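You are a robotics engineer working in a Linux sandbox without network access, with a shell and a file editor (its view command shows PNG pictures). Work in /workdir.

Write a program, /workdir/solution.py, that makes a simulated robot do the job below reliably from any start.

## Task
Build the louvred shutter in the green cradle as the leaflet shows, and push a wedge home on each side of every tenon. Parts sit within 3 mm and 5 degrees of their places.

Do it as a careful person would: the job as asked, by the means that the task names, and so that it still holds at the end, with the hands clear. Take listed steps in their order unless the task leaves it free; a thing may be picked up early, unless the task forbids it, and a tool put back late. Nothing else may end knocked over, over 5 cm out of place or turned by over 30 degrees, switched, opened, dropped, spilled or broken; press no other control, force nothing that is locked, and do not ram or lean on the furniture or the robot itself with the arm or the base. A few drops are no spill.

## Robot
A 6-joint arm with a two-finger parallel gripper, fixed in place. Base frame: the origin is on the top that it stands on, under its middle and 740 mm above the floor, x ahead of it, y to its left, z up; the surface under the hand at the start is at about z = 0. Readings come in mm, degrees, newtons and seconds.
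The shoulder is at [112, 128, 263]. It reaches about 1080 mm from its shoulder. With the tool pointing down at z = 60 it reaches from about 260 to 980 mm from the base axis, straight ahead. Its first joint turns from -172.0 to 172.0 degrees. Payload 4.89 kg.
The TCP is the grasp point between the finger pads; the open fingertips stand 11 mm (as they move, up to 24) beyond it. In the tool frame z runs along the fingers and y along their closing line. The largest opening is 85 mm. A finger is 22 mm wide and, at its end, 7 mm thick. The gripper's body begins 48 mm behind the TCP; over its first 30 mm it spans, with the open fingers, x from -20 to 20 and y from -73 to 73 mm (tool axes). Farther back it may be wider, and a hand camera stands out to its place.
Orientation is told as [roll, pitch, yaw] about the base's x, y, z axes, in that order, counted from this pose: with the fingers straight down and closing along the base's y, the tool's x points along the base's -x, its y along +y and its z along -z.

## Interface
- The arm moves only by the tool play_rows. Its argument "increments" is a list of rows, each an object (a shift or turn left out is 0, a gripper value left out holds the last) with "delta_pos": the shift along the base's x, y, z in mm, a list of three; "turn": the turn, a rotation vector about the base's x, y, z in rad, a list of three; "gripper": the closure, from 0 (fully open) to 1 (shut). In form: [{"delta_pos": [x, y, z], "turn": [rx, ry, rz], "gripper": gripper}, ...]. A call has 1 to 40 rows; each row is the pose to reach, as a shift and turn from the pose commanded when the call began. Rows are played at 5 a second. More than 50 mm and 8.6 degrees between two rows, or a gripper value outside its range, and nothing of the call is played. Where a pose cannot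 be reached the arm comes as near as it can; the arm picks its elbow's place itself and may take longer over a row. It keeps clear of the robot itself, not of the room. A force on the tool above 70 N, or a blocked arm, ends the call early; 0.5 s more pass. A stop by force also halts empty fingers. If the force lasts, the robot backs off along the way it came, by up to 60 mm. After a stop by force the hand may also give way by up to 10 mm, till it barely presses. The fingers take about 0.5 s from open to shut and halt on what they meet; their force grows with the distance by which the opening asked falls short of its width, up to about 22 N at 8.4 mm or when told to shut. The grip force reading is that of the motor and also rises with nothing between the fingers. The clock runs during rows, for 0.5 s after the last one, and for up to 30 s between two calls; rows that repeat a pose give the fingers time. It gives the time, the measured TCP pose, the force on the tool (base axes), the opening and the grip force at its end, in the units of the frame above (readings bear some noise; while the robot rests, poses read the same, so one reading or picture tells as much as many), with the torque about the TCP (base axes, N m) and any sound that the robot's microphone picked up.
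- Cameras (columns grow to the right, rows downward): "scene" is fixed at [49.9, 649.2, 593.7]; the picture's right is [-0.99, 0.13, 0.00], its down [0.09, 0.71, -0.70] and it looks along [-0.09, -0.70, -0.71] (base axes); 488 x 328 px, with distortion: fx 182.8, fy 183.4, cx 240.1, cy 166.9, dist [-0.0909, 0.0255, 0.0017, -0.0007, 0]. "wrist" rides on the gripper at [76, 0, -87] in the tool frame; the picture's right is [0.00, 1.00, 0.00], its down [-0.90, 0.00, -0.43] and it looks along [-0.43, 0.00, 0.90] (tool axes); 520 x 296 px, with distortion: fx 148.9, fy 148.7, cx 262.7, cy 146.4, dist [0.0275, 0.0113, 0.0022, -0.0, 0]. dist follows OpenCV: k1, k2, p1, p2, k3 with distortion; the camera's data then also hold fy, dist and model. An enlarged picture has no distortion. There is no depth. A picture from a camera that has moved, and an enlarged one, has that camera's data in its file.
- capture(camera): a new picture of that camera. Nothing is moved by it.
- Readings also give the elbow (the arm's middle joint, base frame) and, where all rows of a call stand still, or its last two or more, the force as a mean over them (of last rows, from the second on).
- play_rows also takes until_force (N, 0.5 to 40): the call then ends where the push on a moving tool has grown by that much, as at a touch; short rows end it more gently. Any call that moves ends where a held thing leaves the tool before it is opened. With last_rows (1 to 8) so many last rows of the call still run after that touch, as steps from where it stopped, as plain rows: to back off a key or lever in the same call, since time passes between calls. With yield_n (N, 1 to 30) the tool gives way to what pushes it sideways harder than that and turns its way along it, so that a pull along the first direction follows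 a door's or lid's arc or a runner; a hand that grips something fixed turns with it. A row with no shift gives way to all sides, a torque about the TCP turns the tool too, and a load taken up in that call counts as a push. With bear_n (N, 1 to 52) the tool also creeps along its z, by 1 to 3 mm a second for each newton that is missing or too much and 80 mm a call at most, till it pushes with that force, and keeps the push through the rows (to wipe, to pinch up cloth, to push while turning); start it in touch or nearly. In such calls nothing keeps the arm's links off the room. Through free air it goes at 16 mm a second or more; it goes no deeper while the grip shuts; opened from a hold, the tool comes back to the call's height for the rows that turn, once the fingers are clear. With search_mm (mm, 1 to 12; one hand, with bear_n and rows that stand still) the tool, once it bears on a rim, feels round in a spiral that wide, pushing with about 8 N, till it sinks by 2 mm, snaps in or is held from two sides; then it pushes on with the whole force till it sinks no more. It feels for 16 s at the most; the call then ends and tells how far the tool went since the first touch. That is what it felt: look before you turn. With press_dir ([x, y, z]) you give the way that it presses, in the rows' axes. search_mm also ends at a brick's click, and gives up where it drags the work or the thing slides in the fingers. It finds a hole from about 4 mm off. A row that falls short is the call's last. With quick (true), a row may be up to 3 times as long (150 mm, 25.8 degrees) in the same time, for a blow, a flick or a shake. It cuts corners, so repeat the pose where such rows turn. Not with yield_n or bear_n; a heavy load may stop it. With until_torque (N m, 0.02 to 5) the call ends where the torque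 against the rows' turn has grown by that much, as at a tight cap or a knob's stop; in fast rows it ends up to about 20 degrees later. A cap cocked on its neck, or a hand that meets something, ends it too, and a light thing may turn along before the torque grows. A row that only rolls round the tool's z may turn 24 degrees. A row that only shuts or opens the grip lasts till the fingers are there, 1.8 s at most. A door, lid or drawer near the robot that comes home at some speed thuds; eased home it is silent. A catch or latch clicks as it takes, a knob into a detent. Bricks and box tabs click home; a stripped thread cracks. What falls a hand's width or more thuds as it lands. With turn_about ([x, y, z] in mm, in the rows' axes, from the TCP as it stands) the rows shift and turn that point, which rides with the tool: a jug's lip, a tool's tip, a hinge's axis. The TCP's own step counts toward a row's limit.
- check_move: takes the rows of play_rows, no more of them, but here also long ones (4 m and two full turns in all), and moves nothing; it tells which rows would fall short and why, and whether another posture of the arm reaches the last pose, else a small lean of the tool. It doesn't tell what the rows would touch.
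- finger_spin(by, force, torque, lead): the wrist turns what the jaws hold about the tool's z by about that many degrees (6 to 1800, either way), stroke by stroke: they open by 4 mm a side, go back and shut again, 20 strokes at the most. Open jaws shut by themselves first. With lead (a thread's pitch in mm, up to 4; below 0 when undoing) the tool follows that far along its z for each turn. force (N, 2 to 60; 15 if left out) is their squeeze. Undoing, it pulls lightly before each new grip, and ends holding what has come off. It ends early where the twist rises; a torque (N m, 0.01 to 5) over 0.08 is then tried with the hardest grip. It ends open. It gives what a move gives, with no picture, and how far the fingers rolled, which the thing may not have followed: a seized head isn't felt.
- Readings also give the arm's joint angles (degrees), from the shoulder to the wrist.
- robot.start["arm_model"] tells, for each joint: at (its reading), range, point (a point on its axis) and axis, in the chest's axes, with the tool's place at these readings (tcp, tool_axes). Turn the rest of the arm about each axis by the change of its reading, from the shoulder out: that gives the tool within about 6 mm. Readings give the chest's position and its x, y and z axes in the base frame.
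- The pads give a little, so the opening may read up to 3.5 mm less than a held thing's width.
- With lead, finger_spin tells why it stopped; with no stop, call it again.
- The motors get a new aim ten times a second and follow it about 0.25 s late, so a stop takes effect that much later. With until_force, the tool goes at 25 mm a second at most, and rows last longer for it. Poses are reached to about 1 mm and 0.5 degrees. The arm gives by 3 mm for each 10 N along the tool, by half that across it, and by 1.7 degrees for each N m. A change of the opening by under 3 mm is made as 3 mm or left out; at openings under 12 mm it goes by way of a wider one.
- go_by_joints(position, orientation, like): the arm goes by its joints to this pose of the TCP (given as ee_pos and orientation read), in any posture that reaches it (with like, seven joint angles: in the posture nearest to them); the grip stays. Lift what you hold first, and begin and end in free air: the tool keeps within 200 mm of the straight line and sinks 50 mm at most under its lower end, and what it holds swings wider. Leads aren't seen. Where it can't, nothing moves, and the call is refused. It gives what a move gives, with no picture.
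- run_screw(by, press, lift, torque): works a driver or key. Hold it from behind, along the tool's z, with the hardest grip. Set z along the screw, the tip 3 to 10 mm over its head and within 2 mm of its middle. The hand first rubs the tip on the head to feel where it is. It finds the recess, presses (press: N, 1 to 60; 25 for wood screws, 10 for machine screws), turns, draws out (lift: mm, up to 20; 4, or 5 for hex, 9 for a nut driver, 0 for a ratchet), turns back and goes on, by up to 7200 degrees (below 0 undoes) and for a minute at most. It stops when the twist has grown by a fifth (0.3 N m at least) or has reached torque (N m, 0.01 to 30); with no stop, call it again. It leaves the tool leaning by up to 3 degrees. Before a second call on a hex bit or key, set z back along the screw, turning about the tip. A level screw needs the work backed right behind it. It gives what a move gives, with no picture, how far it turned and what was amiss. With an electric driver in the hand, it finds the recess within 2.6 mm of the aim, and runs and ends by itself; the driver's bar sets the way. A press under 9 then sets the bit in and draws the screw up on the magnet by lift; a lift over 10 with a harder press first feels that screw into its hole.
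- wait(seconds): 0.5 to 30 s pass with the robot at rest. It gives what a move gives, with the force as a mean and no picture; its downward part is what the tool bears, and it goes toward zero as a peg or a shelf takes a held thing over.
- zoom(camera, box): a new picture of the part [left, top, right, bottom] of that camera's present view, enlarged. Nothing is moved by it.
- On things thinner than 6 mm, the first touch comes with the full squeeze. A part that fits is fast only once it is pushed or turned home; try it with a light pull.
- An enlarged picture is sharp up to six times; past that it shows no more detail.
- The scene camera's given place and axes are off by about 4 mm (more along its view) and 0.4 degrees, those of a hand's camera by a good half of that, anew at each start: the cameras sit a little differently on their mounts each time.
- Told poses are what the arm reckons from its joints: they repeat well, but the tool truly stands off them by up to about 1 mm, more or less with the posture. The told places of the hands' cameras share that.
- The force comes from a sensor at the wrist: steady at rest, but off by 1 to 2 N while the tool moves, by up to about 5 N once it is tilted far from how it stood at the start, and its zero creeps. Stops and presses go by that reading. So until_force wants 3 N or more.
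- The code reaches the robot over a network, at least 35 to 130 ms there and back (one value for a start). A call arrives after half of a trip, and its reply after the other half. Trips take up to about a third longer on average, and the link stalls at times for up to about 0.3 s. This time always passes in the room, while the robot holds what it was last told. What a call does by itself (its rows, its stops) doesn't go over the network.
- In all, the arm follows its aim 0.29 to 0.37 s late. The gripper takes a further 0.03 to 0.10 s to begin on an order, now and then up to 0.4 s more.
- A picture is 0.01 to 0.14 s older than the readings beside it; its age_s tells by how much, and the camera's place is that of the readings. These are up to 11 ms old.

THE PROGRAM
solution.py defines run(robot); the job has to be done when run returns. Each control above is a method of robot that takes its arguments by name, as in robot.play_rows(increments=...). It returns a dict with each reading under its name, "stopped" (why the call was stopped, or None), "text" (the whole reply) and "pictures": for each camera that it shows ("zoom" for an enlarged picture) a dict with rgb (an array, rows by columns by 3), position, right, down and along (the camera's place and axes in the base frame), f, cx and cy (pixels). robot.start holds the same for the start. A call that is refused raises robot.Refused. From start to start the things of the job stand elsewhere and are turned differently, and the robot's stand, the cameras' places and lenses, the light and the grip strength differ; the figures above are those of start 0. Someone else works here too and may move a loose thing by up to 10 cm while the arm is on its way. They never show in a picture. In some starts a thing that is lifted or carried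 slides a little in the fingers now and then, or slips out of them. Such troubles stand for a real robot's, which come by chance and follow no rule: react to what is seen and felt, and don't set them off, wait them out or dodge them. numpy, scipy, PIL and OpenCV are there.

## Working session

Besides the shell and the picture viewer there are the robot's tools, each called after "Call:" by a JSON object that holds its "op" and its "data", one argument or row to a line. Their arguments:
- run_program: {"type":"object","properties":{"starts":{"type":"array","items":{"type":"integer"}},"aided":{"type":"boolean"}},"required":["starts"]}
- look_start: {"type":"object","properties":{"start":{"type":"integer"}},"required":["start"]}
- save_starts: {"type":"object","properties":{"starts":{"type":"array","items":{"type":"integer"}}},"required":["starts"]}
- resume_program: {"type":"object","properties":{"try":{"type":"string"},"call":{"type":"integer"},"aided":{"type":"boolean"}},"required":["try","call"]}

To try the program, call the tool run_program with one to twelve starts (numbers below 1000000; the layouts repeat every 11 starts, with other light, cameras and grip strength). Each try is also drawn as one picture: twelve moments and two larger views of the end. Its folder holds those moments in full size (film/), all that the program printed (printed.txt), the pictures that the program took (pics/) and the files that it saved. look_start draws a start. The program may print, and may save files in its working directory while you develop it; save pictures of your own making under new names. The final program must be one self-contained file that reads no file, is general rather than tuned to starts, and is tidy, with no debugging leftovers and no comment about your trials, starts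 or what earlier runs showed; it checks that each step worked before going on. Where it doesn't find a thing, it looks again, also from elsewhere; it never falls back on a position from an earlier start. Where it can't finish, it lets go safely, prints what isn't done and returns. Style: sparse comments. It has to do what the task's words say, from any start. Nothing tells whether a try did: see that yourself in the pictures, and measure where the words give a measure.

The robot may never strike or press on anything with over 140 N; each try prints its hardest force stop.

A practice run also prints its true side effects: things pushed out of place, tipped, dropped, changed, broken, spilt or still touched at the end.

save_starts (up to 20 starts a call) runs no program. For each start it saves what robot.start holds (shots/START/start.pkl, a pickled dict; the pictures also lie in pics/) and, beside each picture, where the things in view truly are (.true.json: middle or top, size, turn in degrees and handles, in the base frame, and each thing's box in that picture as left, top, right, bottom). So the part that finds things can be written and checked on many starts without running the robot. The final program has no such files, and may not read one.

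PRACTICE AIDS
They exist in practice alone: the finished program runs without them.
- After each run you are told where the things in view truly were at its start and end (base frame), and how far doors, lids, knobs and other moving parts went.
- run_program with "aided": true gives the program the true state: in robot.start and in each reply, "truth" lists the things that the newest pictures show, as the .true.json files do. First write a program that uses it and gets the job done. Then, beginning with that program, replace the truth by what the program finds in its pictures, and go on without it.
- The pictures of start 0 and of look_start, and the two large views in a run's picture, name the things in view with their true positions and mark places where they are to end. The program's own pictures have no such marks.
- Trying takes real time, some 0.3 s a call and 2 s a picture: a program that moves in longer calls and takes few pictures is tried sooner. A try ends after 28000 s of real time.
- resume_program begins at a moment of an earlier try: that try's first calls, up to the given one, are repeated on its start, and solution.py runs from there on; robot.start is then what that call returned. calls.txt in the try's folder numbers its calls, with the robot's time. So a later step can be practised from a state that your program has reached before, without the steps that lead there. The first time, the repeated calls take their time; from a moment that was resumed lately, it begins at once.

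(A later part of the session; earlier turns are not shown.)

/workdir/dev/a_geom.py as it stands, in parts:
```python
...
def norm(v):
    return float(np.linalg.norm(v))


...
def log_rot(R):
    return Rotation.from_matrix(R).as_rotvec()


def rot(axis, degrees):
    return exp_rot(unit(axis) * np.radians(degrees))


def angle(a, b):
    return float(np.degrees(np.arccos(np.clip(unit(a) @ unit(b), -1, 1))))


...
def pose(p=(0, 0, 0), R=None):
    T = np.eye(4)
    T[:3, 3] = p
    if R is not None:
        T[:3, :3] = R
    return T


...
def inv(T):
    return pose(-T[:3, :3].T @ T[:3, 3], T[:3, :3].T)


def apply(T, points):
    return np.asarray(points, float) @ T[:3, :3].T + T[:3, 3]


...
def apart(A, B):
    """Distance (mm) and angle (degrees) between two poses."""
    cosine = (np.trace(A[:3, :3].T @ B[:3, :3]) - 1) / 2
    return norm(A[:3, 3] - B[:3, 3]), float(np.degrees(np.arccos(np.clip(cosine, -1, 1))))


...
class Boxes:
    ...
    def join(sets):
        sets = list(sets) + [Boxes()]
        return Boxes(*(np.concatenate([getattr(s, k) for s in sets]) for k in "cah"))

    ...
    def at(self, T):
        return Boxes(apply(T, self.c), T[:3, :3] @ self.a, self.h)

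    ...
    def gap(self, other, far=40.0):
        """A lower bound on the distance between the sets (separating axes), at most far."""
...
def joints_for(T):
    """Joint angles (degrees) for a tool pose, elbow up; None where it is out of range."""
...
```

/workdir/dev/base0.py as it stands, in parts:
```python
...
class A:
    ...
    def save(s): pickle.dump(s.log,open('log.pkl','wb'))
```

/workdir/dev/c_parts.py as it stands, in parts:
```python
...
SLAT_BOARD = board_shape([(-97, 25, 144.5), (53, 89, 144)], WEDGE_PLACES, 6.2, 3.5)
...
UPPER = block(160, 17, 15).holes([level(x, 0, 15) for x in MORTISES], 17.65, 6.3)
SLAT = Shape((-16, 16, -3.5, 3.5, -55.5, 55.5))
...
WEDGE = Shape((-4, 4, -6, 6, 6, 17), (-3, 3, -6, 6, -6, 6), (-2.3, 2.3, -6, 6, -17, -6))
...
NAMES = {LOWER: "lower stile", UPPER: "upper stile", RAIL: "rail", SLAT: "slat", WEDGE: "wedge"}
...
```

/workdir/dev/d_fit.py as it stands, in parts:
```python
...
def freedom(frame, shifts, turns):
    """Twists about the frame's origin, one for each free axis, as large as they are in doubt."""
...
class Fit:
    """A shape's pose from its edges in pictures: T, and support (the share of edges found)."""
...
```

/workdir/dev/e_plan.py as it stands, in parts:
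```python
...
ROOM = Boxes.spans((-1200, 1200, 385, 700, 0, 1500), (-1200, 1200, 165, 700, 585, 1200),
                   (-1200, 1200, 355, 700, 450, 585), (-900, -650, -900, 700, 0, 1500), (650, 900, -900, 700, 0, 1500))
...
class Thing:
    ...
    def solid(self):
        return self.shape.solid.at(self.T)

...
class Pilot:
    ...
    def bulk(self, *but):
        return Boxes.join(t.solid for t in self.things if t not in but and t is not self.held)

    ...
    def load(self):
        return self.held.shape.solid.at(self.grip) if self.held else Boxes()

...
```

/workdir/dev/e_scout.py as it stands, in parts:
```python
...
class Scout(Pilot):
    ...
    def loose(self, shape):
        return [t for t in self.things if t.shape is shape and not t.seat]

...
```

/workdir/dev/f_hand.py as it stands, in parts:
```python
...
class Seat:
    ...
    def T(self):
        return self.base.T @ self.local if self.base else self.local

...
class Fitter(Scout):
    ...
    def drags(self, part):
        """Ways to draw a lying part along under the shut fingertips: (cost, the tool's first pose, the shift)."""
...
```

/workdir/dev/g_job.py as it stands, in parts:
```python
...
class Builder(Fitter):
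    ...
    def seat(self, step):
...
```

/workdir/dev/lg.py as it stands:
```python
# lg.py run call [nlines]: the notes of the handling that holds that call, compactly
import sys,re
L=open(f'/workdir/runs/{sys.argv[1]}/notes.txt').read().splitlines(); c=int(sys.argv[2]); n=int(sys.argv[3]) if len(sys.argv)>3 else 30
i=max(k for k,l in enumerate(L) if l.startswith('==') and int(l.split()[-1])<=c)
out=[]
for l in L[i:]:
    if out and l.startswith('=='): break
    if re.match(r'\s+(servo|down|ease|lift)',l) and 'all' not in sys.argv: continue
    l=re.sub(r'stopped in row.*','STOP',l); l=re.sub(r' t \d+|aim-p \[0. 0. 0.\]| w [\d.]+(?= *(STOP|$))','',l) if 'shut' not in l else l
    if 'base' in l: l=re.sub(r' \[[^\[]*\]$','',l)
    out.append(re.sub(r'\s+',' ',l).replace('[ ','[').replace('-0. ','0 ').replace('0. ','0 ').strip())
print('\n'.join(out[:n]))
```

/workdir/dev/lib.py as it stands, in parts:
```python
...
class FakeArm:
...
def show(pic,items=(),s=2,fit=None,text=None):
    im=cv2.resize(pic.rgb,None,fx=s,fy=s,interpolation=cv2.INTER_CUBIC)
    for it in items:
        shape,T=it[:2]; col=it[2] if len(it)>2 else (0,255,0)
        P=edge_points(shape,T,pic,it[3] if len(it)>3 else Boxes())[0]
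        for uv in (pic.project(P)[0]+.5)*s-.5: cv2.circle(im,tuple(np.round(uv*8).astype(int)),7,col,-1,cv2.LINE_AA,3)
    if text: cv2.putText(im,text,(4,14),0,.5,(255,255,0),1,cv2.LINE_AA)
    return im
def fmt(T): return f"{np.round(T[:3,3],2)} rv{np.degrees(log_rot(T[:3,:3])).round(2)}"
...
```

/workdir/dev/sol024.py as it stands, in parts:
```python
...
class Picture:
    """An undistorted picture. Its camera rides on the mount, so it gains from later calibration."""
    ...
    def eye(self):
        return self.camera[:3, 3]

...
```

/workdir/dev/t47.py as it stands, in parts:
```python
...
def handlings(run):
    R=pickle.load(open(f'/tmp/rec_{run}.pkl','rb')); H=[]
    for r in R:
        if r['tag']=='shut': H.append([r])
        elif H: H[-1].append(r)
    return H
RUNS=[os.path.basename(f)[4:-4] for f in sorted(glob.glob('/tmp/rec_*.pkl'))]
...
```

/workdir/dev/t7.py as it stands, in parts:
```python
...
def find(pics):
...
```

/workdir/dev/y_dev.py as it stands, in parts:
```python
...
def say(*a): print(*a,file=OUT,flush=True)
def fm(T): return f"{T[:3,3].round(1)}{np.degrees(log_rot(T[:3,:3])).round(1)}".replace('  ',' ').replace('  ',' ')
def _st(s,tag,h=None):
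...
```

```bash
cd /workdir/dev; cat > t48.py <<'EOF'
import pickle,sys,numpy as np
np.set_printoptions(precision=1,suppress=True,linewidth=200)
L=pickle.load(open(f'/workdir/runs/{sys.argv[1]}/log.pkl','rb')); last=None
for i,(n,kw,r) in enumerate(L[:int(sys.argv[3])]):
    if isinstance(r,dict) and 'ee_pos' in r: last=r
    if i>=int(sys.argv[2]) and n=='zoom' and 'truth' in r:
        out=[f"{t['name'][:5]} {np.array(t['centre'])} {t['yaw']} {t['tilt']}" for t in r['truth'] if any(k in t['name'] for k in sys.argv[4:])]
        print(i,np.array(last['ee_pos']),np.array(last['orientation']),' | '.join(out).replace('. ',' '))
EOF
python3 t48.py 029_start30 640 672 upper rail; python3 t48.py 029_start30 724 756 upper rail; python3 - <<'EOF'
import pickle
L=pickle.load(open('/workdir/runs/029_start30/log.pkl','rb'))
for i in range(727,734):
    n,kw,r=L[i]; print(i,n,{k:v for k,v in kw.items() if k!='increments'},kw.get('increments',[''])[-1] if n=='play_rows' else '',r.get('ee_pos'),r.get('contact_force'),r.get('gripper_width'),r.get('stopped'))
EOF
```

```text
640 [101.4 450.1 184.6] [  0.  -27.9 119.7] upper [ 31 480  23.] 46.0 0 | tenon [311 114  98.] 135.0 0 | tenon [214 211  98.] 135.0 0 | tenon [409  16  98.] 135.0 0
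642 [ 28.7 480.2  83.6] [ 0.   0.  45.6] upper [ 31 480  23.] 46.0 0 | tenon [311 114  98.] 135.0 0 | tenon [214 211  98.] 135.0 0 | tenon [409  16  98.] 135.0 0
650 [309.4 115.5 224.8] [ -0.2   0.2 -45.3] upper [309 116 209.] -45.0 0 | tenon [311 114  98.] 135.0 0 | tenon [214 211  98.] 135.0 0 | tenon [409  16  98.] 135.0 0
652 [304.9 117.7 198.7] [  0.2   1.4 -45.2] upper [305 118 183.] -45.0 2 | tenon [311 114  98.] 135.0 0 | tenon [214 211  98.] 135.0 0 | tenon [409  16  98.] 135.0 0
658 [306.  117.2 199.2] [ -0.1   1.9 -45.3] upper [305 118 183.] -45.0 0 | tenon [311 114  98.] 135.0 0 | tenon [214 211  98.] 135.0 0 | tenon [409  16  98.] 135.0 0
663 [305.9 117.8 198.6] [  0.4   3.  -44.8] upper [305 119 183.] -45.0 1 | tenon [311 114  98.] 135.0 0 | tenon [214 211  98.] 135.0 0 | tenon [409  16  98.] 135.0 0
671 [304.5 117.7 199.1] [  0.2   4.1 -45.2] upper [303 119 183.] -45.0 0 | tenon [311 114  98.] 135.0 0 | tenon [214 211  98.] 135.0 0 | tenon [409  16  98.] 136.0 0
725 [ 81.  389.1 102.5] [ -0.2  39.9 -44.8] upper [ -8 543  15.] 30.0 0 | tenon [311 114  98.] 135.0 0 | tenon [214 211  98.] 135.0 0 | tenon [409  16  98.] 135.0 0
728 [ -7.6 542.2  75. ] [   0.    -0.2 -150. ] upper [ -8 543  15.] 30.0 0 | tenon [311 114  98.] 135.0 0 | tenon [214 211  98.] 135.0 0 | tenon [409  16  98.] 135.0 0
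736 [310.1 114.  225. ] [  0.    0.1 134.9] upper [310 114 209.] -45.0 1 | tenon [311 114  98.] 135.0 0 | tenon [214 211  98.] 135.0 0 | tenon [409  16  98.] 135.0 0
738 [310.3 115.  201.2] [ -0.1   0.1 134.9] upper [311 115 185.] -45.0 1 | tenon [311 114  98.] 135.0 0 | tenon [214 211  98.] 135.0 0 | tenon [409  16  98.] 135.0 0
750 [310.9 115.1 219.7] [  0.    0.1 134.9] upper [311 114 149.] -45.0 0 | tenon [312 114  98.] 135.0 0 | tenon [214 211  98.] 135.0 0 | tenon [409  16  98.] 135.0 0
752 [363.6 168.4 262.5] [-0.2  0.2 44.8] upper [311 114 149.] -45.0 0 | tenon [312 114  98.] 135.0 0 | tenon [214 211  98.] 135.0 0 | tenon [409  16  98.] 135.0 0
727 play_rows {} {'delta_pos': [-57.82024269922404, 66.27003550084225, -100.29751400409306], 'turn': [0.13685046744581197, -0.24158611528787757, 1.572408640412514], 'gripper': 0.388235294117647} [-7.6, 542.2, 75.0] [0.6, 0.6, 0.0] 51.5 None
728 zoom {'camera': 'wrist', 'box': [30, 0, 498, 266]}  None None None None
729 play_rows {} {'delta_pos': [0.019977440113073897, -0.013560030170651771, -7.011762679055792], 'turn': [-0.004554263730321877, 0.007425980670483618, -0.0012903045622580476], 'gripper': 0.388235294117647} [-7.3, 542.5, 68.6] [0.5, -0.1, 0.1] 51.5 None
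730 play_rows {'until_force': 7} {'delta_pos': [-0.2822952687927174, -0.17287773231294068, -37.99855816568422], 'turn': [3.1344278847417266e-18, -1.2031933609157885e-16, 8.550937454053407e-18], 'gripper': 0.388235294117647} [-8.0, 542.3, 30.2] [1.2, 0.9, 0.3] 51.5 None
731 play_rows {} {'delta_pos': [0.0, 0.0, 0.0], 'turn': [3.1344278847417266e-18, -1.2031933609157885e-16, 8.550937454053407e-18], 'gripper': 1.0} [-7.7, 542.5, 30.5] [1.1, 0.2, 0.4] 33.9 stopped in row 1: the force on the tool passed its limit at 70 N (the readings are from after the stop); the commanded pose is now the measured one
732 play_rows {'until_force': 14} {'delta_pos': [0.0, 0.0, 20.0], 'turn': [1.2236720329140761e-19, -3.7070018296780174e-18, 3.006532558810565e-21], 'gripper': 1.0} [-7.9, 542.2, 50.8] [0.8, -0.4, -1.2] 33.9 None
733 play_rows {} {'delta_pos': [0.0, 0.0, 25.0], 'turn': [1.2236720329140761e-19, -3.7070018296780174e-18, 3.006532558810565e-21], 'gripper': 1.0} [-7.9, 542.1, 75.8] [0.8, 0.6, -1.6] 33.9 None
```

```bash
cd /workdir/dev; python3 lg.py 029_start23 570 24; python3 t48.py 029_start23 570 610 wedge | cut -c1-60,150-400 | head -0; python3 - <<'EOF'
import pickle,numpy as np
np.set_printoptions(precision=1,suppress=True,linewidth=200)
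L=pickle.load(open('/workdir/runs/029_start23/log.pkl','rb')); last=None
for i,(n,kw,r) in enumerate(L[:770]):
    if isinstance(r,dict) and 'ee_pos' in r: last=r
    if i>=569 and n=='zoom' and 'truth' in r and (i<620 or i>735):
        w=min((t for t in r['truth'] if 'wedge' in t['name']),key=lambda t:np.linalg.norm(np.array(t['centre'])-last['ee_pos']),default=None)
        print(i,np.array(last['ee_pos']),np.array(last['orientation']),last['gripper_width'],w and (w['centre'],w['yaw'],w['tilt']))
EOF
python3 lg.py 029_start23 750 12
```

```text
== grasp wedge [187. 135. 16.] 27.0 38 0.0 8.6 [0 9. 12.] to [697. 201. 170.] call 569
pre wedge [0 0.8 -0.1][0.2 0.3 1.4] 0.74 40
shut t 867 aim-p [-0.2 -0.2 0 ] F [-1.9 0.8 -0.4] w 8.7
held [1.1 0.4 -0.1][0 -8.2 -0.1] 0.6 24 slid [0.8 0.4 4.6][-0.4 -3.8 0 ] 0.71
base [-0.3 0.7 0 ][0 0 0.] 0.86 22
rim h=-3.7 F [-2.8 1. 1.6] STOP
held [0.9 -0.2 -0.1][-1.2 -5.4 -0.3] 0.71 27 slid [0 -0.1 -2.9][-0.2 0.2 -0.3] 0.78
base [-0.3 1.2 0 ][0 0 0.] 0.83 17
rim h=-1.7 F [-2.5 0.7 1.6] STOP
held [0.3 -0.2 0 ][-1.2 0.2 -0.1] 0.7 29 slid [0.3 -0.1 -1. ][-0.9 -4.1 0 ] 0.75
base [0 1.2 0 ][0 0 -0.] 0.87 8
rim h=-1.2 F [-2.9 0.5 2.2] STOP
held [0.4 0.1 0 ][-0.7 -4.1 0.3] 0.74 27 slid [0.1 0.1 -1. ][-0.7 -4.2 0.4] 0.74
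base [0 1.3 0 ][0 0 -0.] 0.86 8
rim h=-1.0 F [-3.4 0.3 1.5] STOP
held [-0.2 0 0 ][0.5 2.4 0.1] 0.66 25 slid [-1.6 0.2 -3.4][0.1 1.8 0.4] 0.67
base [0 1.2 0 ][0 0 -0.] 0.86 9
rim h=-0.9 F [-2.6 0.5 1.3] STOP
held [-0.3 0 0 ][0 3.3 0.1] 0.74 27 slid [1.5 -0.1 3.4][-0.7 -6.8 0.1] 0.75
base [0 1.3 0 ][0 0 -0.1] 0.86 8
rim h=-0.5 F [-3.2 0.2 1.3] STOP
held [0.1 0.1 0 ][0 -2.8 0.3] 0.75 28 slid [0.5 0.1 1.3][0.2 -2.8 0.3] 0.76
base [0 1. 0.][0 0 0.] 0.84 10
rim h=-1.5 F [-2.9 0.6 1.3] STOP
570 [234.2 134.2  76.9] [ 0.1 37.9 -0.4] 26.8 ([188.0, 134.0, 17.0], 91.0, 0)
578 [710.8 186.9 236.1] [  0.2  38.  -44.6] 8.7 ([697.0, 201.0, 213.0], 45.0, 1)
584 [710.4 186.2 232.3] [  0.1  46.5 -44.7] 8.7 ([695.0, 202.0, 212.0], 46.0, 9)
594 [711.9 186.3 230.2] [  2.   51.7 -43.2] 8.7 ([695.0, 204.0, 212.0], 45.0, 14)
603 [710.7 186.6 229.5] [  4.3  51.4 -40.8] 8.7 ([694.0, 204.0, 211.0], 46.0, 14)
609 [709.8 186.4 228.7] [  5.3  55.3 -40.5] 8.7 ([692.0, 205.0, 212.0], 45.0, 18)
615 [709.9 186.7 229.7] [  4.5  53.3 -41.2] 8.7 ([693.0, 205.0, 212.0], 45.0, 16)
741 [585.4 320.5  78. ] [ 0.2 -0.3 14.9] 17.7 ([534.0, 257.0, 6.0], 102.0, 90)
743 [505.2 305.2  94. ] [  0.3 -28.3  44.7] 17.7 ([534.0, 257.0, 6.0], 102.0, 90)
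745 [598.2 307.1  59.9] [-15.9 -14.3 -14.8] 17.7 ([534.0, 257.0, 6.0], 102.0, 90)
747 [593.5 269.1  52.7] [ 0.1 51.8 12. ] 26.4 ([534.0, 257.0, 6.0], 102.0, 90)
757 [682.5 214.4 236. ] [ -0.4 -37.9 -44.9] 9.1 ([695.0, 201.0, 211.0], 44.0, 2)
== grasp wedge [535. 257. 5.] 39.9 -38 0.0 8.6 [0 9. 12.] to [697. 201. 170.] call 746
pre wedge [0.2 0 0.4][0.9 -0.5 0 ] 0.76 60
floor h=-0.7 F [-2.5 1.4 -0.1] STOP
shut t 1110 aim-p [0.1 0.2 0.1] F [-2.6 1.2 -0.4] w 9.1
held [-0.2 -0.5 0 ][-0.2 1.2 0 ] 0.8 25 slid [-1.3 -0.5 -0.7][-0.1 -2.9 0.1] 0.85
base [0.5 0.7 0 ][0 0 0.3] 0.71 79
rim h=-6.7 aim-p [-0.3 0.1 0.7] F [-1.7 -2.3 0.5]
in h=0.1 aim-p [-0.4 0.2 0.6] F [-1.9 -2.8 0.3]
after [0.1 -0.5 0.1][-2.5 -1.4 3.3] 0.84 38
-- state 770 done 14
```

```bash
cd /workdir/dev; cat rp.py; cat t46.py; sed -n 215,244p a_geom.py
```

```text
# replay and record all Fits: FITS = list of Fit with name, pics, others, T0, call
from replay import *
from lib import show,tile,rect,cv2
FITS=[]
def hook(g):
    F=g['Fit']; init=F.__init__
    def new(s,shape,T,pictures,twists,others=None,*a,**k):
        others=others if others is not None else g['Boxes']()
        init(s,shape,T,pictures,twists,others,*a,**k)
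        s.name=[n for n,v in g.items() if v is shape][:1]; s.shape=shape; s.pics=pictures; s.others=others; s.T0=T; s.call=g['REPLAY'].k; s.twists=twists; FITS.append(s)
    F.__init__=new
def go(run,upto=None):
    g,F=replay(run,upto,src=f'/workdir/runs/{run}/solution.py',hook=hook); return g,F
def draw(f,s=2,more=()):
    return show(f.pics[0],[(x.shape,x.T,c,x.others) for x,c in zip((f,*more),((0,255,0),(255,0,255),(0,255,255)))],s,text=f"{f.call} {f.name} {f.support:.2f}")
# collects insertion tries (and their pictures) from replays
from replay import *
from multiprocessing import Pool
def one(run):
    REC=[]
    def hook(g):
        old=g['Fitter'].sight
        def sight(s,seat,goal,doubt=1.0):
            pics=[]; op=s.arm.picture
            def pic(*a): pics.append(op(*a)); return pics[-1]
            s.arm.picture=pic; g0=s.grip.copy(); r=old(s,seat,goal,doubt); del s.arm.picture; p=pics[0]
            REC.append(dict(tag='sight',name=s.held.name,grip0=g0,grip=s.grip.copy(),goal=r,seat=seat.T,rgb=p.rgb,f=p.f,centre=p.centre,told=p.told,mount=s.arm.mount,width=s.arm.width,q=s.arm.q,call=g['REPLAY'].k)); return r
        g['Fitter'].sight=sight
        def st(s,tag,h=None):
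            if tag in('shut','rim','in','ease') and (s.held or tag=='shut'):
                L=sys._getframe(1).f_locals
                REC.append(dict(tag=tag,h=h,T=s.arm.T.copy(),aim=s.arm.aim.copy(),grip=s.grip,goal=L.get('goal'),name=(s.held or L['part']).name,F=s.arm.force,tq=s.arm.torque,call=g['REPLAY'].k,tool=(L.get('grasp') or s.grasp).tool,pads=(L.get('grasp') or s.grasp).pads,seat=L['seat'].T if 'seat' in L else None,depth=L['seat'].depth if 'seat' in L else None,base=L['seat'].base.name if 'seat' in L and L['seat'].base else None))
        g['Pilot'].st=st
    replay(run,src=f'/workdir/runs/{run}/solution.py',hook=hook); pickle.dump(REC,open(f'/tmp/rec_{run}.pkl','wb')); return len(REC)
if __name__=='__main__': print(Pool(2).map(one,sys.argv[1:],1))


def tip_reach(width):
    """How far the fingertips stand beyond the TCP."""
    return np.sqrt(57.5 ** 2 - (width / 2 - 5.7) ** 2) - 33.0


def finger_boxes(width):
    tip, h = tip_reach(width), width / 2
    steps = [(11, 7.5, 0, 38), (8, 15.5, 6, 14), (8, 19, 14, 24), (11, 25, 24, 38), (20, 31, 38, 58)]
    return Boxes.spans(*[(-x, x, s * h, s * (h + y), tip - a, tip - b) for s in (-1, 1) for x, y, a, b in steps])


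def palm_boxes(width):
    wide = 62 + 11 * width / FULL_OPENING
    return Boxes.spans((-20, 20, -wide, wide, -95, tip_reach(width) - 58), (-39, 39, -44, 44, -145, -72),
                       (35, 104, -24, 24, -132, -78), (-62, -35, -20, 20, -128, -72))


def hand_boxes(width):
    return finger_boxes(width) + palm_boxes(width)


def self_clear(q, links, hand):
    """Whether the arm and hand keep off the robot itself."""
    if q[1] < np.interp(q[0], MAST_FIRST, MAST_LEAN):
        return False
    return ((hand + links[2:]).gap(links[:1] + TRUNK, 25) >= 20 and hand.gap(links[1:2], 25) >= 15
            and hand.gap(STAND, 25) >= 8)
```

```bash
cd /workdir/dev; ls /tmp/rec_*; cat t47.py | head -12; grep -n "def show" -A14 lib.py | cut -c1-200; head -12 lib.py | cut -c1-200
```

```text
/tmp/rec_026_start21.pkl
/tmp/rec_026_start22.pkl
/tmp/rec_029_start23.pkl
/tmp/rec_029_start25.pkl
/tmp/rec_029_start28.pkl
/tmp/rec_029_start30.pkl
/tmp/rec_029_start32.pkl
from lib import *
def handlings(run):
    R=pickle.load(open(f'/tmp/rec_{run}.pkl','rb')); H=[]
    for r in R:
        if r['tag']=='shut': H.append([r])
        elif H: H[-1].append(r)
    return H
RUNS=[os.path.basename(f)[4:-4] for f in sorted(glob.glob('/tmp/rec_*.pkl'))]
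if __name__=='__main__':
  name=sys.argv[1]; foot=vec(0,0,-55.5 if name=='slat' else -66.5)
  for run in RUNS:
    print(run)
26:def show(pic,items=(),s=2,fit=None,text=None):
27-    im=cv2.resize(pic.rgb,None,fx=s,fy=s,interpolation=cv2.INTER_CUBIC)
28-    for it in items:
29-        shape,T=it[:2]; col=it[2] if len(it)>2 else (0,255,0)
30-        P=edge_points(shape,T,pic,it[3] if len(it)>3 else Boxes())[0]
31-        for uv in (pic.project(P)[0]+.5)*s-.5: cv2.circle(im,tuple(np.round(uv*8).astype(int)),7,col,-1,cv2.LINE_AA,3)
32-    if text: cv2.putText(im,text,(4,14),0,.5,(255,255,0),1,cv2.LINE_AA)
33-    return im
34-def fmt(T): return f"{np.round(T[:3,3],2)} rv{np.degrees(log_rot(T[:3,:3])).round(2)}"
35-def rect(pic,F,xr,yr,k=4,grid=10):
36-    """rectified view in the xy plane of frame F"""
37-    gx,gy=np.meshgrid(np.arange(xr[0],xr[1],1/k),np.arange(yr[1],yr[0],-1/k))
38-    uv=pic.project(apply(F,np.dstack([gx,gy,0*gx])))[0].astype(np.float32)
39-    im=cv2.remap(pic.rgb,uv[...,0],uv[...,1],cv2.INTER_CUBIC)
40-    if grid:
# offline helper: from lib import *
import sys,os; sys.path.insert(0,'/workdir/dev')
from dbg import *
for _f in ('a_geom','b_arm','c_kit','c_parts','d_fit','d_find','e_plan','e_scout','f_hand','g_job'):
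    if os.path.exists(f'/workdir/dev/{_f}.py'): exec(compile(open(f'/workdir/dev/{_f}.py').read(),f'/workdir/dev/{_f}.py','exec'))
class FakeArm:
    def __init__(s): s.mount=np.eye(4); s.width=85.; s.q=np.array([0,0,90,90,90,0.])
def loadpic(path,arm):
    d=json.load(open(path+'.json')); d['rgb']=np.array(Image.open(path+'.png').convert('RGB'))
    return Picture(d,arm)
def runpics(run,arm=None):
    """{file number: Picture}; .reading = last reply with a pose"""
```

```bash
cd /workdir/dev; cat > t49.py <<'EOF'
# first sights after a pick: how far do the in-hand fits move from the grip as picked?
from t47 import *
SH={v:k for k,v in NAMES.items()}
def mkpic(r):
    a=FakeArm(); a.mount,a.width,a.q=r['mount'],r['width'],r['q']; c=r['told']
    return Picture(dict(f=r['f'],cx=r['centre'][0],cy=r['centre'][1],rgb=r['rgb'],right=c[:3,0],down=c[:3,1],along=c[:3,2],position=c[:3,3]),a)
def firsts(name):
    for run in RUNS:
        for H in handlings(run):
            s=[r for r in H if r['tag']=='sight']
            if s and s[0]['name']==name: yield run,H,s[0]
def fm(T): return f"{T[:3,3].round(1)}{np.degrees(log_rot(T[:3,:3])).round(1)}".replace('  ',' ').replace('  ',' ').replace('[ ','[')
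if __name__=='__main__':
  ims=[]
  for run,H,r in firsts('wedge'):
    p=mkpic(r); T=p.tool@r['grip0']; pads=T@H[0]['pads']; lean=np.degrees(np.arctan2(*(inv(H[0]['pads'])@H[0]['tool'])[[0,2],2]*(1,-1)))
    fs=[Fit(WEDGE,T,[p],freedom(pads,a,b)) for a,b in (((1,1,0),(0.5,0.6,0.5)),((1.5,1,0),(0.5,2,0.8)),((4,1,4),(0.5,5,0.8)))]
    tip=[(inv(T)@f.T@np.r_[WEDGE.foot,1])[:3]-WEDGE.foot for f in fs]
    rims=[x['h'] for x in H if x['tag']=='rim']
    print(run[-2:],r['call'],round(r['width']),round(lean),len(rims),' | '.join(f"{f.support:.2f} tip{t.round(1)} p{np.degrees(log_rot((inv(pads)@f.T@inv(T)@pads)[:3,:3]))[1]:.0f}".replace('  ',' ') for f,t in zip(fs,tip)))
    if r['call']==578 and '23' in run:
        for f in fs: ims.append(show(p,[(WEDGE,f.T)],2)[100:520,380:680])
        ims.append(show(p,[],2)[100:520,380:680])
  Image.fromarray(np.hstack(ims)).save('/tmp/v.png')
EOF
OMP_NUM_THREADS=1 python3 t49.py
```

```text
22 522 12 -25 1 0.83 tip[ 0. 0. -0.] p-0 | 0.83 tip[ 0. 0. -0.] p-0 | 0.83 tip[-0.1 0. -1.5] p-0
22 543 12 -25 1 0.83 tip[-0.2 0.  0. ] p0 | 0.83 tip[-0.2 0.  0. ] p0 | 0.83 tip[-0.1 0. -2.1] p0
22 565 12 0 1 0.81 tip[0.3 0.6 0. ] p-0 | 0.81 tip[0.3 0.6 0. ] p-0 | 0.82 tip[ 0.6 0.6 -0.5] p-0
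22 585 12 0 1 0.84 tip[0.4 1.3 0. ] p-0 | 0.84 tip[0.4 1.3 0. ] p-0 | 0.85 tip[ 1.  1.3 -1. ] p0
22 604 12 0 1 0.82 tip[-0.1 0.2 0. ] p0 | 0.82 tip[-0.1 0.2 0. ] p0 | 0.67 tip[-6.2 1.1 4.4] p6
22 625 12 0 1 0.81 tip[-0.1 0.2 0. ] p0 | 0.81 tip[-0.1 0.2 0. ] p0 | 0.82 tip[-0.8 0.1 -1.8] p1
23 578 9 -38 20 0.61 tip[-0.4 0.8 -0.1] p-1 | 0.60 tip[-0.4 5.2 -1.1] p-8 | 0.71 tip[-0.2 2.7 4.1] p-4
23 757 9 38 1 0.83 tip[-0.7 1.8 0.2] p-2 | 0.80 tip[-0.6 0.8 -0.2] p1 | 0.85 tip[-0.6 -0.2 -0.2] p-3
23 780 12 0 1 0.82 tip[0.1 0.2 0. ] p0 | 0.82 tip[0.1 0.2 0. ] p1 | 0.84 tip[-0.4 0. -1.1] p1
23 803 12 0 1 0.81 tip[0.6 0.1 0. ] p0 | 0.81 tip[0.6 0.1 0. ] p1 | 0.84 tip[-0.4 0.1 -2. ] p1
23 822 12 0 1 0.84 tip[ 0.1 0.4 -0. ] p-0 | 0.84 tip[0.1 0.4 0. ] p-0 | 0.84 tip[0. 0.4 0.1] p-0
23 844 12 0 1 0.82 tip[-0.1 -0.4 0. ] p0 | 0.82 tip[-0. -0.4 0. ] p1 | 0.82 tip[ 0.1 -0.4 0.3] p1
23 882 34 20 0 0.81 tip[0.2 1.4 0.6] p1 | 0.82 tip[0.4 1. 0.3] p2 | 0.84 tip[-0.8 2.5 0.1] p4
23 904 12 38 1 0.85 tip[ 1.9 -0.6 -0.1] p0 | 0.85 tip[ 1.8 -0.6 -0.2] p1 | 0.87 tip[ 5.3 -0.5 1.4] p6
25 532 12 -12 1 0.78 tip[0.3 0. 0. ] p0 | 0.78 tip[0.3 0. 0. ] p0 | 0.86 tip[-3.6 -0.  0.8] p6
25 553 12 -12 1 0.86 tip[-0. -0. -0.] p-0 | 0.86 tip[-0. -0. -0.] p-0 | 0.81 tip[-5. -0.3 4. ] p5
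25 574 12 0 1 0.85 tip[-0.1 -0.3 0. ] p0 | 0.85 tip[-0.1 -0.3 0. ] p0 | 0.85 tip[-0.1 -0.3 -0. ] p0
25 594 12 0 1 0.80 tip[ 0.5 -0.4 0. ] p0 | 0.79 tip[ 0.5 -0.4 0. ] p0 | 0.81 tip[ 1.3 -0.3 -1.7] p1
25 614 12 0 1 0.82 tip[ 0.4 -0.2 0. ] p1 | 0.82 tip[ 0.4 -0.2 0. ] p1 | 0.82 tip[ 0.6 -0.2 0.3] p1
25 633 12 0 1 0.79 tip[-0.4 0.2 0. ] p1 | 0.79 tip[-0.4 0.2 0. ] p1 | 0.80 tip[ 0.3 0.3 -1.5] p1
28 539 12 -25 1 0.76 tip[ 0.3 -0. -0. ] p-0 | 0.76 tip[ 0.3 -0. -0. ] p-0 | 0.76 tip[-4. -0.  2.9] p6
28 560 12 -12 2 0.80 tip[-0.4 0.1 0. ] p2 | 0.80 tip[-0.5 0.1 0. ] p2 | 0.80 tip[-0.4 0.1 -0.3] p2
28 587 12 0 1 0.76 tip[0.2 0.4 0. ] p0 | 0.76 tip[0.2 0.4 0. ] p1 | 0.77 tip[ 0.3 0.4 -0.4] p1
28 610 12 0 1 0.84 tip[-0.2 -0.1 0. ] p0 | 0.84 tip[-0.2 -0.1 0. ] p1 | 0.84 tip[-0.3 -0.1 0. ] p1
28 631 12 0 1 0.81 tip[0. 0.1 0. ] p0 | 0.81 tip[0. 0.1 0. ] p0 | 0.81 tip[ 0.2 0.1 -0.2] p0
30 881 12 -12 1 0.86 tip[0.7 0. 0. ] p1 | 0.87 tip[1.6 0.1 0.1] p3 | 0.87 tip[2. 0.1 1.6] p2
30 902 12 -12 1 0.86 tip[ 0. -0. 0.] p0 | 0.86 tip[ 0. -0. 0.] p0 | 0.87 tip[-3. -0.  2.7] p3
30 921 12 0 1 0.82 tip[-0.5 0.3 0. ] p-0 | 0.82 tip[-0.5 0.3 0. ] p-0 | 0.82 tip[-0.  0.3 -0.7] p0
30 945 12 0 1 0.85 tip[-0.5 -0.6 -0. ] p0 | 0.85 tip[-0.5 -0.6 -0. ] p0 | 0.85 tip[-0.2 -0.6 0.6] p-0
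30 968 12 -72 0 0.82 tip[ 0.9 1.1 -0.1] p-0 | 0.82 tip[ 0.9 1. -0.1] p-0 | 0.82 tip[1.4 1. 0.7] p-0
30 990 12 -45 1 0.83 tip[-0.9 -1.1 -0.1] p-0 | 0.83 tip[-0.9 -1.1 -0.1] p-0 | 0.86 tip[-1.5 -1.  2.4] p-0
30 1014 34 0 0 0.67 tip[0.2 0.9 1.9] p1 | 0.73 tip[0.1 0.6 1.8] p4 | 0.84 tip[ 2.8 2.5 -0.2] p3
30 1036 12 38 1 0.67 tip[ 0.4 -0.1 -0.1] p1 | 0.68 tip[ 0.2 -0.1 -0.2] p1 | 0.67 tip[ 4.2 -0.1 1.4] p7
32 762 12 -12 1 0.76 tip[-0.1 0. -0. ] p-0 | 0.76 tip[-0.1 0. -0. ] p-0 | 0.76 tip[-0.4 0. -0.7] p-0
32 781 12 -12 1 0.84 tip[0.9 0.1 0. ] p1 | 0.84 tip[0.9 0.1 0. ] p2 | 0.85 tip[ 0.6 0.1 -0.9] p2
32 803 12 0 1 0.82 tip[-0.1 -0.2 0. ] p-0 | 0.82 tip[-0.1 -0.2 0. ] p-0 | 0.83 tip[-1. -0.1 -1.5] p0
32 823 12 0 1 0.84 tip[-0.6 -0.1 0. ] p1 | 0.84 tip[-0.6 -0.1 0. ] p1 | 0.85 tip[-0.3 -0.1 -0.6] p1
32 846 12 0 1 0.81 tip[ 0.6 -0.  0. ] p-0 | 0.81 tip[ 0.6 -0.  0. ] p-0 | 0.81 tip[ 1.1 -0. -0.7] p-0
32 868 12 110 0 0.81 tip[0.2 0.2 0. ] p-0 | 0.81 tip[0.2 0.2 0.1] p-0 | 0.85 tip[ 6.2 -0.2 5.7] p-4
32 890 12 38 1 0.77 tip[ 1.5 0.3 -0.1] p1 | 0.76 tip[ 0.3 0.3 -0.6] p3 | 0.81 tip[-0.4 0.4 -0.7] p0
```

View /tmp/v.png

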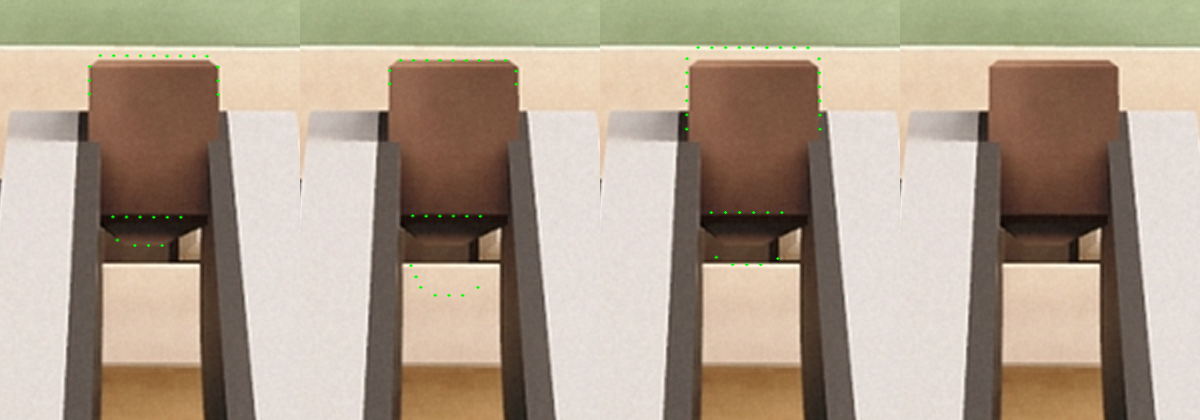

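```bash
cd /workdir/dev; ls ../runs/029_start28/state_6*; tail -22 ../runs/029_start28/notes.txt | grep -v "^!!" | cut -c1-200 | tail -4; grep "inspect wedge" ../runs/029_start28/notes.txt | cut -c1-20,60-250 | tail -6 | rev | cut -c1-70 | rev; cat > t50.py <<'EOF'
from lib import *
say=print
def offline(path):
    st=pickle.load(open(path,'rb')); a=FakeArm(); a.mount,a.aim,a.opening=st['mount'],st['aim'],st['opening']; a.T=a.aim; a.q=joints_for(a.aim); a.width=a.opening
    p=Builder(a); p.things=[Thing(globals()[s],T) for n,s,T,_,_ in st['things']]; p.cradle=p.things[0]; p.site=st['site']; p.room=ROOM.at(p.site)
    for k,t in sorted((x[4],t) for t,x in zip(p.things,st['things']) if x[4] is not None): t.seat=p.seat(k); p.done[k]=t
    return p
if __name__=='__main__':
    p=offline(sorted(glob.glob('/workdir/runs/029_start28/state_6*'))[-1]); w=p.loose(WEDGE)[0]; B=p.loose(SLAT_BOARD)[0]
    print(len(p.done),fmt(inv(B.T)@w.T),(inv(B.T)@w.T)[:3,:3].round(2),w.solid.gap(p.bulk(w),10), fmt(B.T))
    D=p.drags(w); print(len(D)); 
    for c,f,s in D[:12]: print(round(c),(inv(B.T)[:3,:3]@s).round(),round(angle(f[:3,2],-Z)))
EOF
OMP_NUM_THREADS=1 python3 t50.py
```

```text
../runs/029_start28/state_600.pkl
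../runs/029_start28/state_621.pkl
../runs/029_start28/state_640.pkl
../runs/029_start28/state_69.pkl
    in h=-0.3 t 987 aim-p [-0.6  0.2  0.3] F [ 0.  -0.2  0.9] w 11.7  
    ease  t 988 aim-p [-0.6  0.2  0.3] F [-0.2 -0.2  0.8] w 11.7  
after [1.1 0.2 0.9][ 2.1 -1. -0.5] 0.84 32
-- state 640 done 18
1 [109.85  72.23  25.23] rv[ -0.34  -1.26 126.97] [[-0.6  -0.8  -0.01]
 [ 0.8  -0.6  -0.01]
 [ 0.   -0.02  1.  ]] 0.11597724080451322 [ 360.93 -117.18   -0.  ] rv[  -0.     -0.   -133.57]
14
6 [15. 26.  0.] 0
6 [ 8. 29.  0.] 0
6 [-0. 30.  0.] 0
6 [-8. 29.  0.] 0
6 [ -8. -29.   0.] 0
6 [ -0. -30.   0.] 0
6 [  8. -29.   0.] 0
6 [ 15. -26.   0.] 0
16 [-0. 60.  0.] 0
16 [ -0. -60.   0.] 0
26 [-0. 90.  0.] 0
26 [  0. -90.   0.] 0bash: rev: command not found
bash: rev: command not found
```

```bash
cd /workdir/dev; sed -i "s/sorted(glob.glob('\/workdir\/runs\/029_start28\/state_6\*'))\[-1\]/'\/workdir\/runs\/029_start28\/state_640.pkl'/" t50.py; OMP_NUM_THREADS=1 python3 t50.py; python3 - <<'EOF'
import pickle,numpy as np
W=pickle.load(open('/workdir/runs/029_start28/log.pkl','rb'))
s={tuple(t['centre'])+(t['yaw'],t['tilt']) for n,k,r in W[380:540] if isinstance(r,dict) for t in r.get('truth',[]) if 'wedge' in t['name'] and t['centre'][2]<13}; print(s)
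EOF
```

```text
18 [ 46.31 -91.53  11.79] rv[ 64.94  67.07 -69.76] [[ 0.    1.    0.03]
 [-0.07  0.03 -1.  ]
 [-1.    0.    0.07]] 0.13694366715713713 [ 360.93 -117.18   -0.  ] rv[  -0.     -0.   -133.57]
2
52 [-8. 29.  0.] 40
52 [ -8. -29.   0.] 40
{(263.0, -87.0, 11.0, -42.0, 86)}
```

```bash
cd /workdir/dev; python3 - <<'EOF'
import pickle,numpy as np
np.set_printoptions(precision=1,suppress=True,linewidth=200)
L=pickle.load(open('/workdir/runs/030_start30/log.pkl','rb'))
for i,(n,kw,r) in enumerate(L):
    if 'search_mm' in kw:
        t=r['text']; nx=L[i+1]
        print(i,r['stopped'],'|',t[t.find('chest axes')+64:][:330].replace('\n',' '),'\n   F',r['contact_force'],'next: asked',np.array(nx[1]['increments'][-1]['delta_pos']),'went',np.array(nx[2]['ee_pos'])-r['ee_pos'],'ori',np.array(r['orientation'])-L[i-1][2]['orientation'],np.array(nx[2]['orientation'])-L[i-1][2]['orientation'])
EOF
```

```text
18 None |  1.0]] 
   F [-0.3, 0.6, 6.4] next: asked [ 0.  0. 21.] went [-0.6 -0.4 18.6] ori [-0.1 -0.1  0.3] [ 0.  -0.1 -0.2]
24 stopped in row 2: it sank and bears again, or is held from two sides; the commanded pose is now the measured one | stopped in row 2: it sank and bears again, or is held from two sides; the commanded pose is now the measured one 
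   F [-1.2, -0.5, 1.5] next: asked [ 0.   0.  18.5] went [-0.2  0.  18.6] ori [0.4 0.3 0.5] [0.4 0.3 0.5]
32 None | 0.0001, 1.0]] 
   F [1.7, -1.1, 8.5] next: asked [ 0.   0.  20.1] went [-1.4  0.5 17.3] ori [-0.4  0.5 -0.5] [0.1 0.3 0.1]
41 stopped in row 2: it sank and bears again, or is held from two sides; the commanded pose is now the measured one | stopped in row 2: it sank and bears again, or is held from two sides; the commanded pose is now the measured one 
   F [-0.6, -0.7, 0.2] next: asked [ 0.   0.  18.6] went [ 0.   0.1 18.9] ori [-0.3  0.2  0. ] [-0.4  0.2 -0.1]
48 None |  1.0]] 
   F [-2.4, -0.4, 7.1] next: asked [0.  0.  5.8] went [-0.2 -0.1  3.5] ori [ 0.3 -0.4 -1.4] [ 0.1  0.1 -0.4]
55 stopped in row 2: it sank and bears again, or is held from two sides; the commanded pose is now the measured one | stopped in row 2: it sank and bears again, or is held from two sides; the commanded pose is now the measured one 
   F [0.0, -0.6, 1.6] next: asked [ 0.   0.  21.3] went [-0.2 -0.2 21.3] ori [ 0.1 -0.5 -0.8] [ 0.1 -0.5 -0.8]
```

```bash
cd /workdir/dev; cat > t51.py <<'EOF'
from t49 import *
from multiprocessing import Pool
def one(name):
    S=SH[name]; sway=0.6 if S in (WEDGE,UPPER) else 2; out={}
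    for run,H,r in list(firsts(name))[::2 if S is SLAT else 1]:
        p=mkpic(r); T0=p.tool@r['grip0']; pads=T0@H[0]['pads']
        def fits(T):
            pd=T@H[0]['pads']; return [Fit(S,T,[p],freedom(pd,a,b)) for a,b in (((1.3,1,0),(0.5,sway,0.7)),((4,1,4),(0.5,5,0.8)))]
        ref=fits(T0)[0].T
        for key,D in (('none',np.eye(4)),('z3',pose((0,0,3))),('z7',pose((0,0,7))),('x3',pose((3,0,0))),('p4',pose(R=rot(Y,4))),('p9',pose(R=rot(Y,-9)))):
            f=fits(T0 if key=='none' else pads@D@inv(pads)@ref)
            e=[apply(x.T,S.foot)-apply(ref,S.foot) for x in f]
            out.setdefault(key,[]).append((f[1].support-f[0].support,norm(e[0][:2]),norm(e[1][:2]),apart(f[0].T,ref)[1],apart(f[1].T,ref)[1]))
    s=name+f' n={len(out["none"])}\n'
    for k,v in out.items():
        v=np.array(v); q=lambda x:np.percentile(x,[10,50,90]).round(2)
        s+=f"  {k:4} gain {q(v[:,0])} max {v[:,0].max():.2f} foot tight {q(v[:,1])[1:]} slid {q(v[:,2])[1:]} ang {q(v[:,3])[1:]} {q(v[:,4])[1:]}\n"
    return s
print(''.join(Pool(2).map(one,['slat','rail','lower stile','upper stile','wedge'],1)))
EOF
OMP_NUM_THREADS=1 python3 t51.py
```

```text
slat n=30
  none gain [-0.    0.    0.01] max 0.05 foot tight [0. 0.] slid [0.23 0.49] ang [0. 0.] [0.21 0.42]
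  z3   gain [0.01 0.03 0.09] max 0.14 foot tight [1.09 1.28] slid [0.27 1.55] ang [0.82 1.83] [0.22 1.44]
  z7   gain [0.02 0.08 0.2 ] max 0.32 foot tight [2.6  2.79] slid [1.43 1.77] ang [1.77 1.91] [1.49 2.04]
  x3   gain [-0.02  0.    0.03] max 0.12 foot tight [0.02 0.13] slid [0.23 1.24] ang [0.   0.34] [0.22 0.9 ]
  p4   gain [0.   0.   0.02] max 0.11 foot tight [0.04 0.15] slid [0.24 0.4 ] ang [0.   0.27] [0.19 0.38]
  p9   gain [-0.01  0.01  0.02] max 0.10 foot tight [0.23 7.17] slid [0.26 3.8 ] ang [0.14 3.73] [0.24 1.41]
rail n=25
  none gain [-0.01  0.    0.01] max 0.03 foot tight [0. 0.] slid [0.2  0.46] ang [0. 0.] [0.24 0.62]
  z3   gain [0.01 0.06 0.18] max 0.38 foot tight [0.78 3.65] slid [0.18 0.52] ang [0.75 3.53] [0.23 0.53]
  z7   gain [0.08 0.18 0.24] max 0.47 foot tight [2.57 7.27] slid [0.21 0.46] ang [1.01 3.66] [0.23 0.66]
  x3   gain [-0.01  0.    0.01] max 0.03 foot tight [0.03 0.09] slid [0.19 0.5 ] ang [0.   0.08] [0.23 0.52]
  p4   gain [-0.01  0.    0.01] max 0.14 foot tight [0.04 0.13] slid [0.2  0.56] ang [0.   0.11] [0.24 0.65]
  p9   gain [-0.    0.    0.22] max 0.24 foot tight [ 0.27 12.4 ] slid [0.17 0.5 ] ang [0.16 6.66] [0.23 0.75]
lower stile n=10
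  none gain [-0.  0.  0.] max 0.01 foot tight [0. 0.] slid [0.15 0.35] ang [0. 0.] [0.35 0.81]
  z3   gain [0.01 0.03 0.04] max 0.05 foot tight [0.9  0.92] slid [0.12 0.34] ang [2.32 2.38] [0.26 0.75]
  z7   gain [0.08 0.11 0.13] max 0.13 foot tight [1.95 2.03] slid [0.12 0.32] ang [5.   5.07] [0.24 0.68]
  x3   gain [0.   0.   0.01] max 0.02 foot tight [0.03 0.06] slid [0.12 0.35] ang [0.   0.03] [0.28 0.81]
  p4   gain [-0.  0.  0.] max 0.01 foot tight [0.03 0.06] slid [0.16 0.37] ang [0.   0.07] [0.39 0.85]
  p9   gain [-0.    0.    0.01] max 0.02 foot tight [0.05 0.07] slid [0.12 0.32] ang [0.09 0.13] [0.26 0.73]
upper stile n=8
  none gain [-0.    0.01  0.1 ] max 0.27 foot tight [0. 0.] slid [3.   6.96] ang [0. 0.] [0.56 2.3 ]
  z3   gain [0.02 0.03 0.05] max 0.05 foot tight [0.68 1.48] slid [0.26 5.86] ang [1.17 1.44] [0.33 4.18]
  z7   gain [0.03 0.09 0.14] max 0.14 foot tight [1.54 3.06] slid [4.46 6.04] ang [1.6  2.14] [0.81 2.48]
  x3   gain [-0.    0.    0.11] max 0.27 foot tight [4.03 5.32] slid [5.28 7.  ] ang [0.   0.28] [0.78 2.25]
  p4   gain [0.02 0.08 0.14] max 0.16 foot tight [1.3  2.43] slid [4.5  6.81] ang [2.7  5.03] [0.5  3.79]
  p9   gain [0.16 0.19 0.24] max 0.30 foot tight [5.01 5.33] slid [4.56 6.91] ang [8.52 9.15] [0.26 2.65]
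wedge n=40
  none gain [-0.    0.01  0.03] max 0.15 foot tight [0. 0.] slid [0.63 3.95] ang [0. 0.] [0.36 5.34]
  z3   gain [-0.16  0.02  0.12] max 0.19 foot tight [1.69 3.6 ] slid [ 2.35 13.97] ang [0.64 1.24] [ 7.3  15.23]
  z7   gain [0.01 0.21 0.38] max 0.84 foot tight [3.6  4.11] slid [ 2.87 14.2 ] ang [0.22 1.03] [ 8.94 14.61]
  x3   gain [-0.15  0.02  0.07] max 0.22 foot tight [0.03 0.31] slid [ 1.94 10.92] ang [0.12 0.77] [ 9.16 15.76]
  p4   gain [-0.    0.01  0.06] max 0.25 foot tight [0.43 3.55] slid [0.72 5.09] ang [1.31 4.43] [0.73 5.79]
  p9   gain [0.04 0.26 0.48] max 0.50 foot tight [4.79 5.6 ] slid [0.66 5.98] ang [8.76 9.1 ] [0.55 9.02]
```

```bash
cd /workdir/dev; cat > t52.py <<'EOF'
from t49 import *
ims=[]
for run,H,r in firsts('upper stile'):
    p=mkpic(r); T=p.tool@r['grip0']; pd=T@H[0]['pads']
    f=[Fit(UPPER,T,[p],freedom(pd,a,b)) for a,b in (((1.3,1,0),(0.5,.6,0.7)),((4,1,4),(0.5,5,0.8)))]
    print(run[-2:],r['call'],[(round(x.support,2),fm(inv(T)@x.T)) for x in f],p.size,round(p.f))
    if f[1].support-f[0].support>.2 or r['call']==650: ims.append(show(p,[(UPPER,f[0].T),(UPPER,f[1].T,(255,0,255))],2)[:,370:670])
Image.fromarray(np.hstack(ims)).save('/tmp/v.png')
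EOF
OMP_NUM_THREADS=1 python3 t52.py
```

```text
21 389 [(np.float64(0.57), '[2.1 -0.3 0. ][-0.1 0.2 -2.5]'), (np.float64(0.83), '[0.3 -0.2 -17.4][0. 0.7 -0.1]')] [520. 295.] 170
22 456 [(np.float64(0.76), '[-0.5 0.4 0. ][-0. -0. 0.]'), (np.float64(0.79), '[7.4 0.3 1.7][-0. -2.3 -0.1]')] [520. 295.] 170
23 521 [(np.float64(0.82), '[-0.5 0.2 -0. ][-0. 0.2 0.1]'), (np.float64(0.82), '[3.8 0.2 -0.6][-0. 0.6 0.1]')] [520. 295.] 170
25 407 [(np.float64(0.82), '[-0.8 -0.3 -0. ][-0. -0.2 0.1]'), (np.float64(0.82), '[-1.3 -0.3 -0.6][-0. -0.7 0.1]')] [520. 295.] 170
28 478 [(np.float64(0.82), '[0.1 0.3 -0. ][-0.1 0.3 -0. ]'), (np.float64(0.82), '[0. 0.3 -0.4][-0.1 0.9 -0. ]')] [520. 295.] 170
30 650 [(np.float64(0.76), '[-0.7 -0.8 0. ][-0. 0.1 -0.2]'), (np.float64(0.79), '[-5.2 -0.7 2.4][0.1 1.5 -0.3]')] [520. 295.] 170
30 736 [(np.float64(0.82), '[-0.1 0.9 0. ][-0. 0.2 -0.2]'), (np.float64(0.85), '[6.2 0.9 -0.1][-0.1 0.3 -0.2]')] [520. 295.] 170
32 704 [(np.float64(0.82), '[0.2 0. 0. ][-0. -0.2 -0.1]'), (np.float64(0.82), '[0.3 0. 0. ][-0. -0.3 -0.1]')] [520. 295.] 170
```

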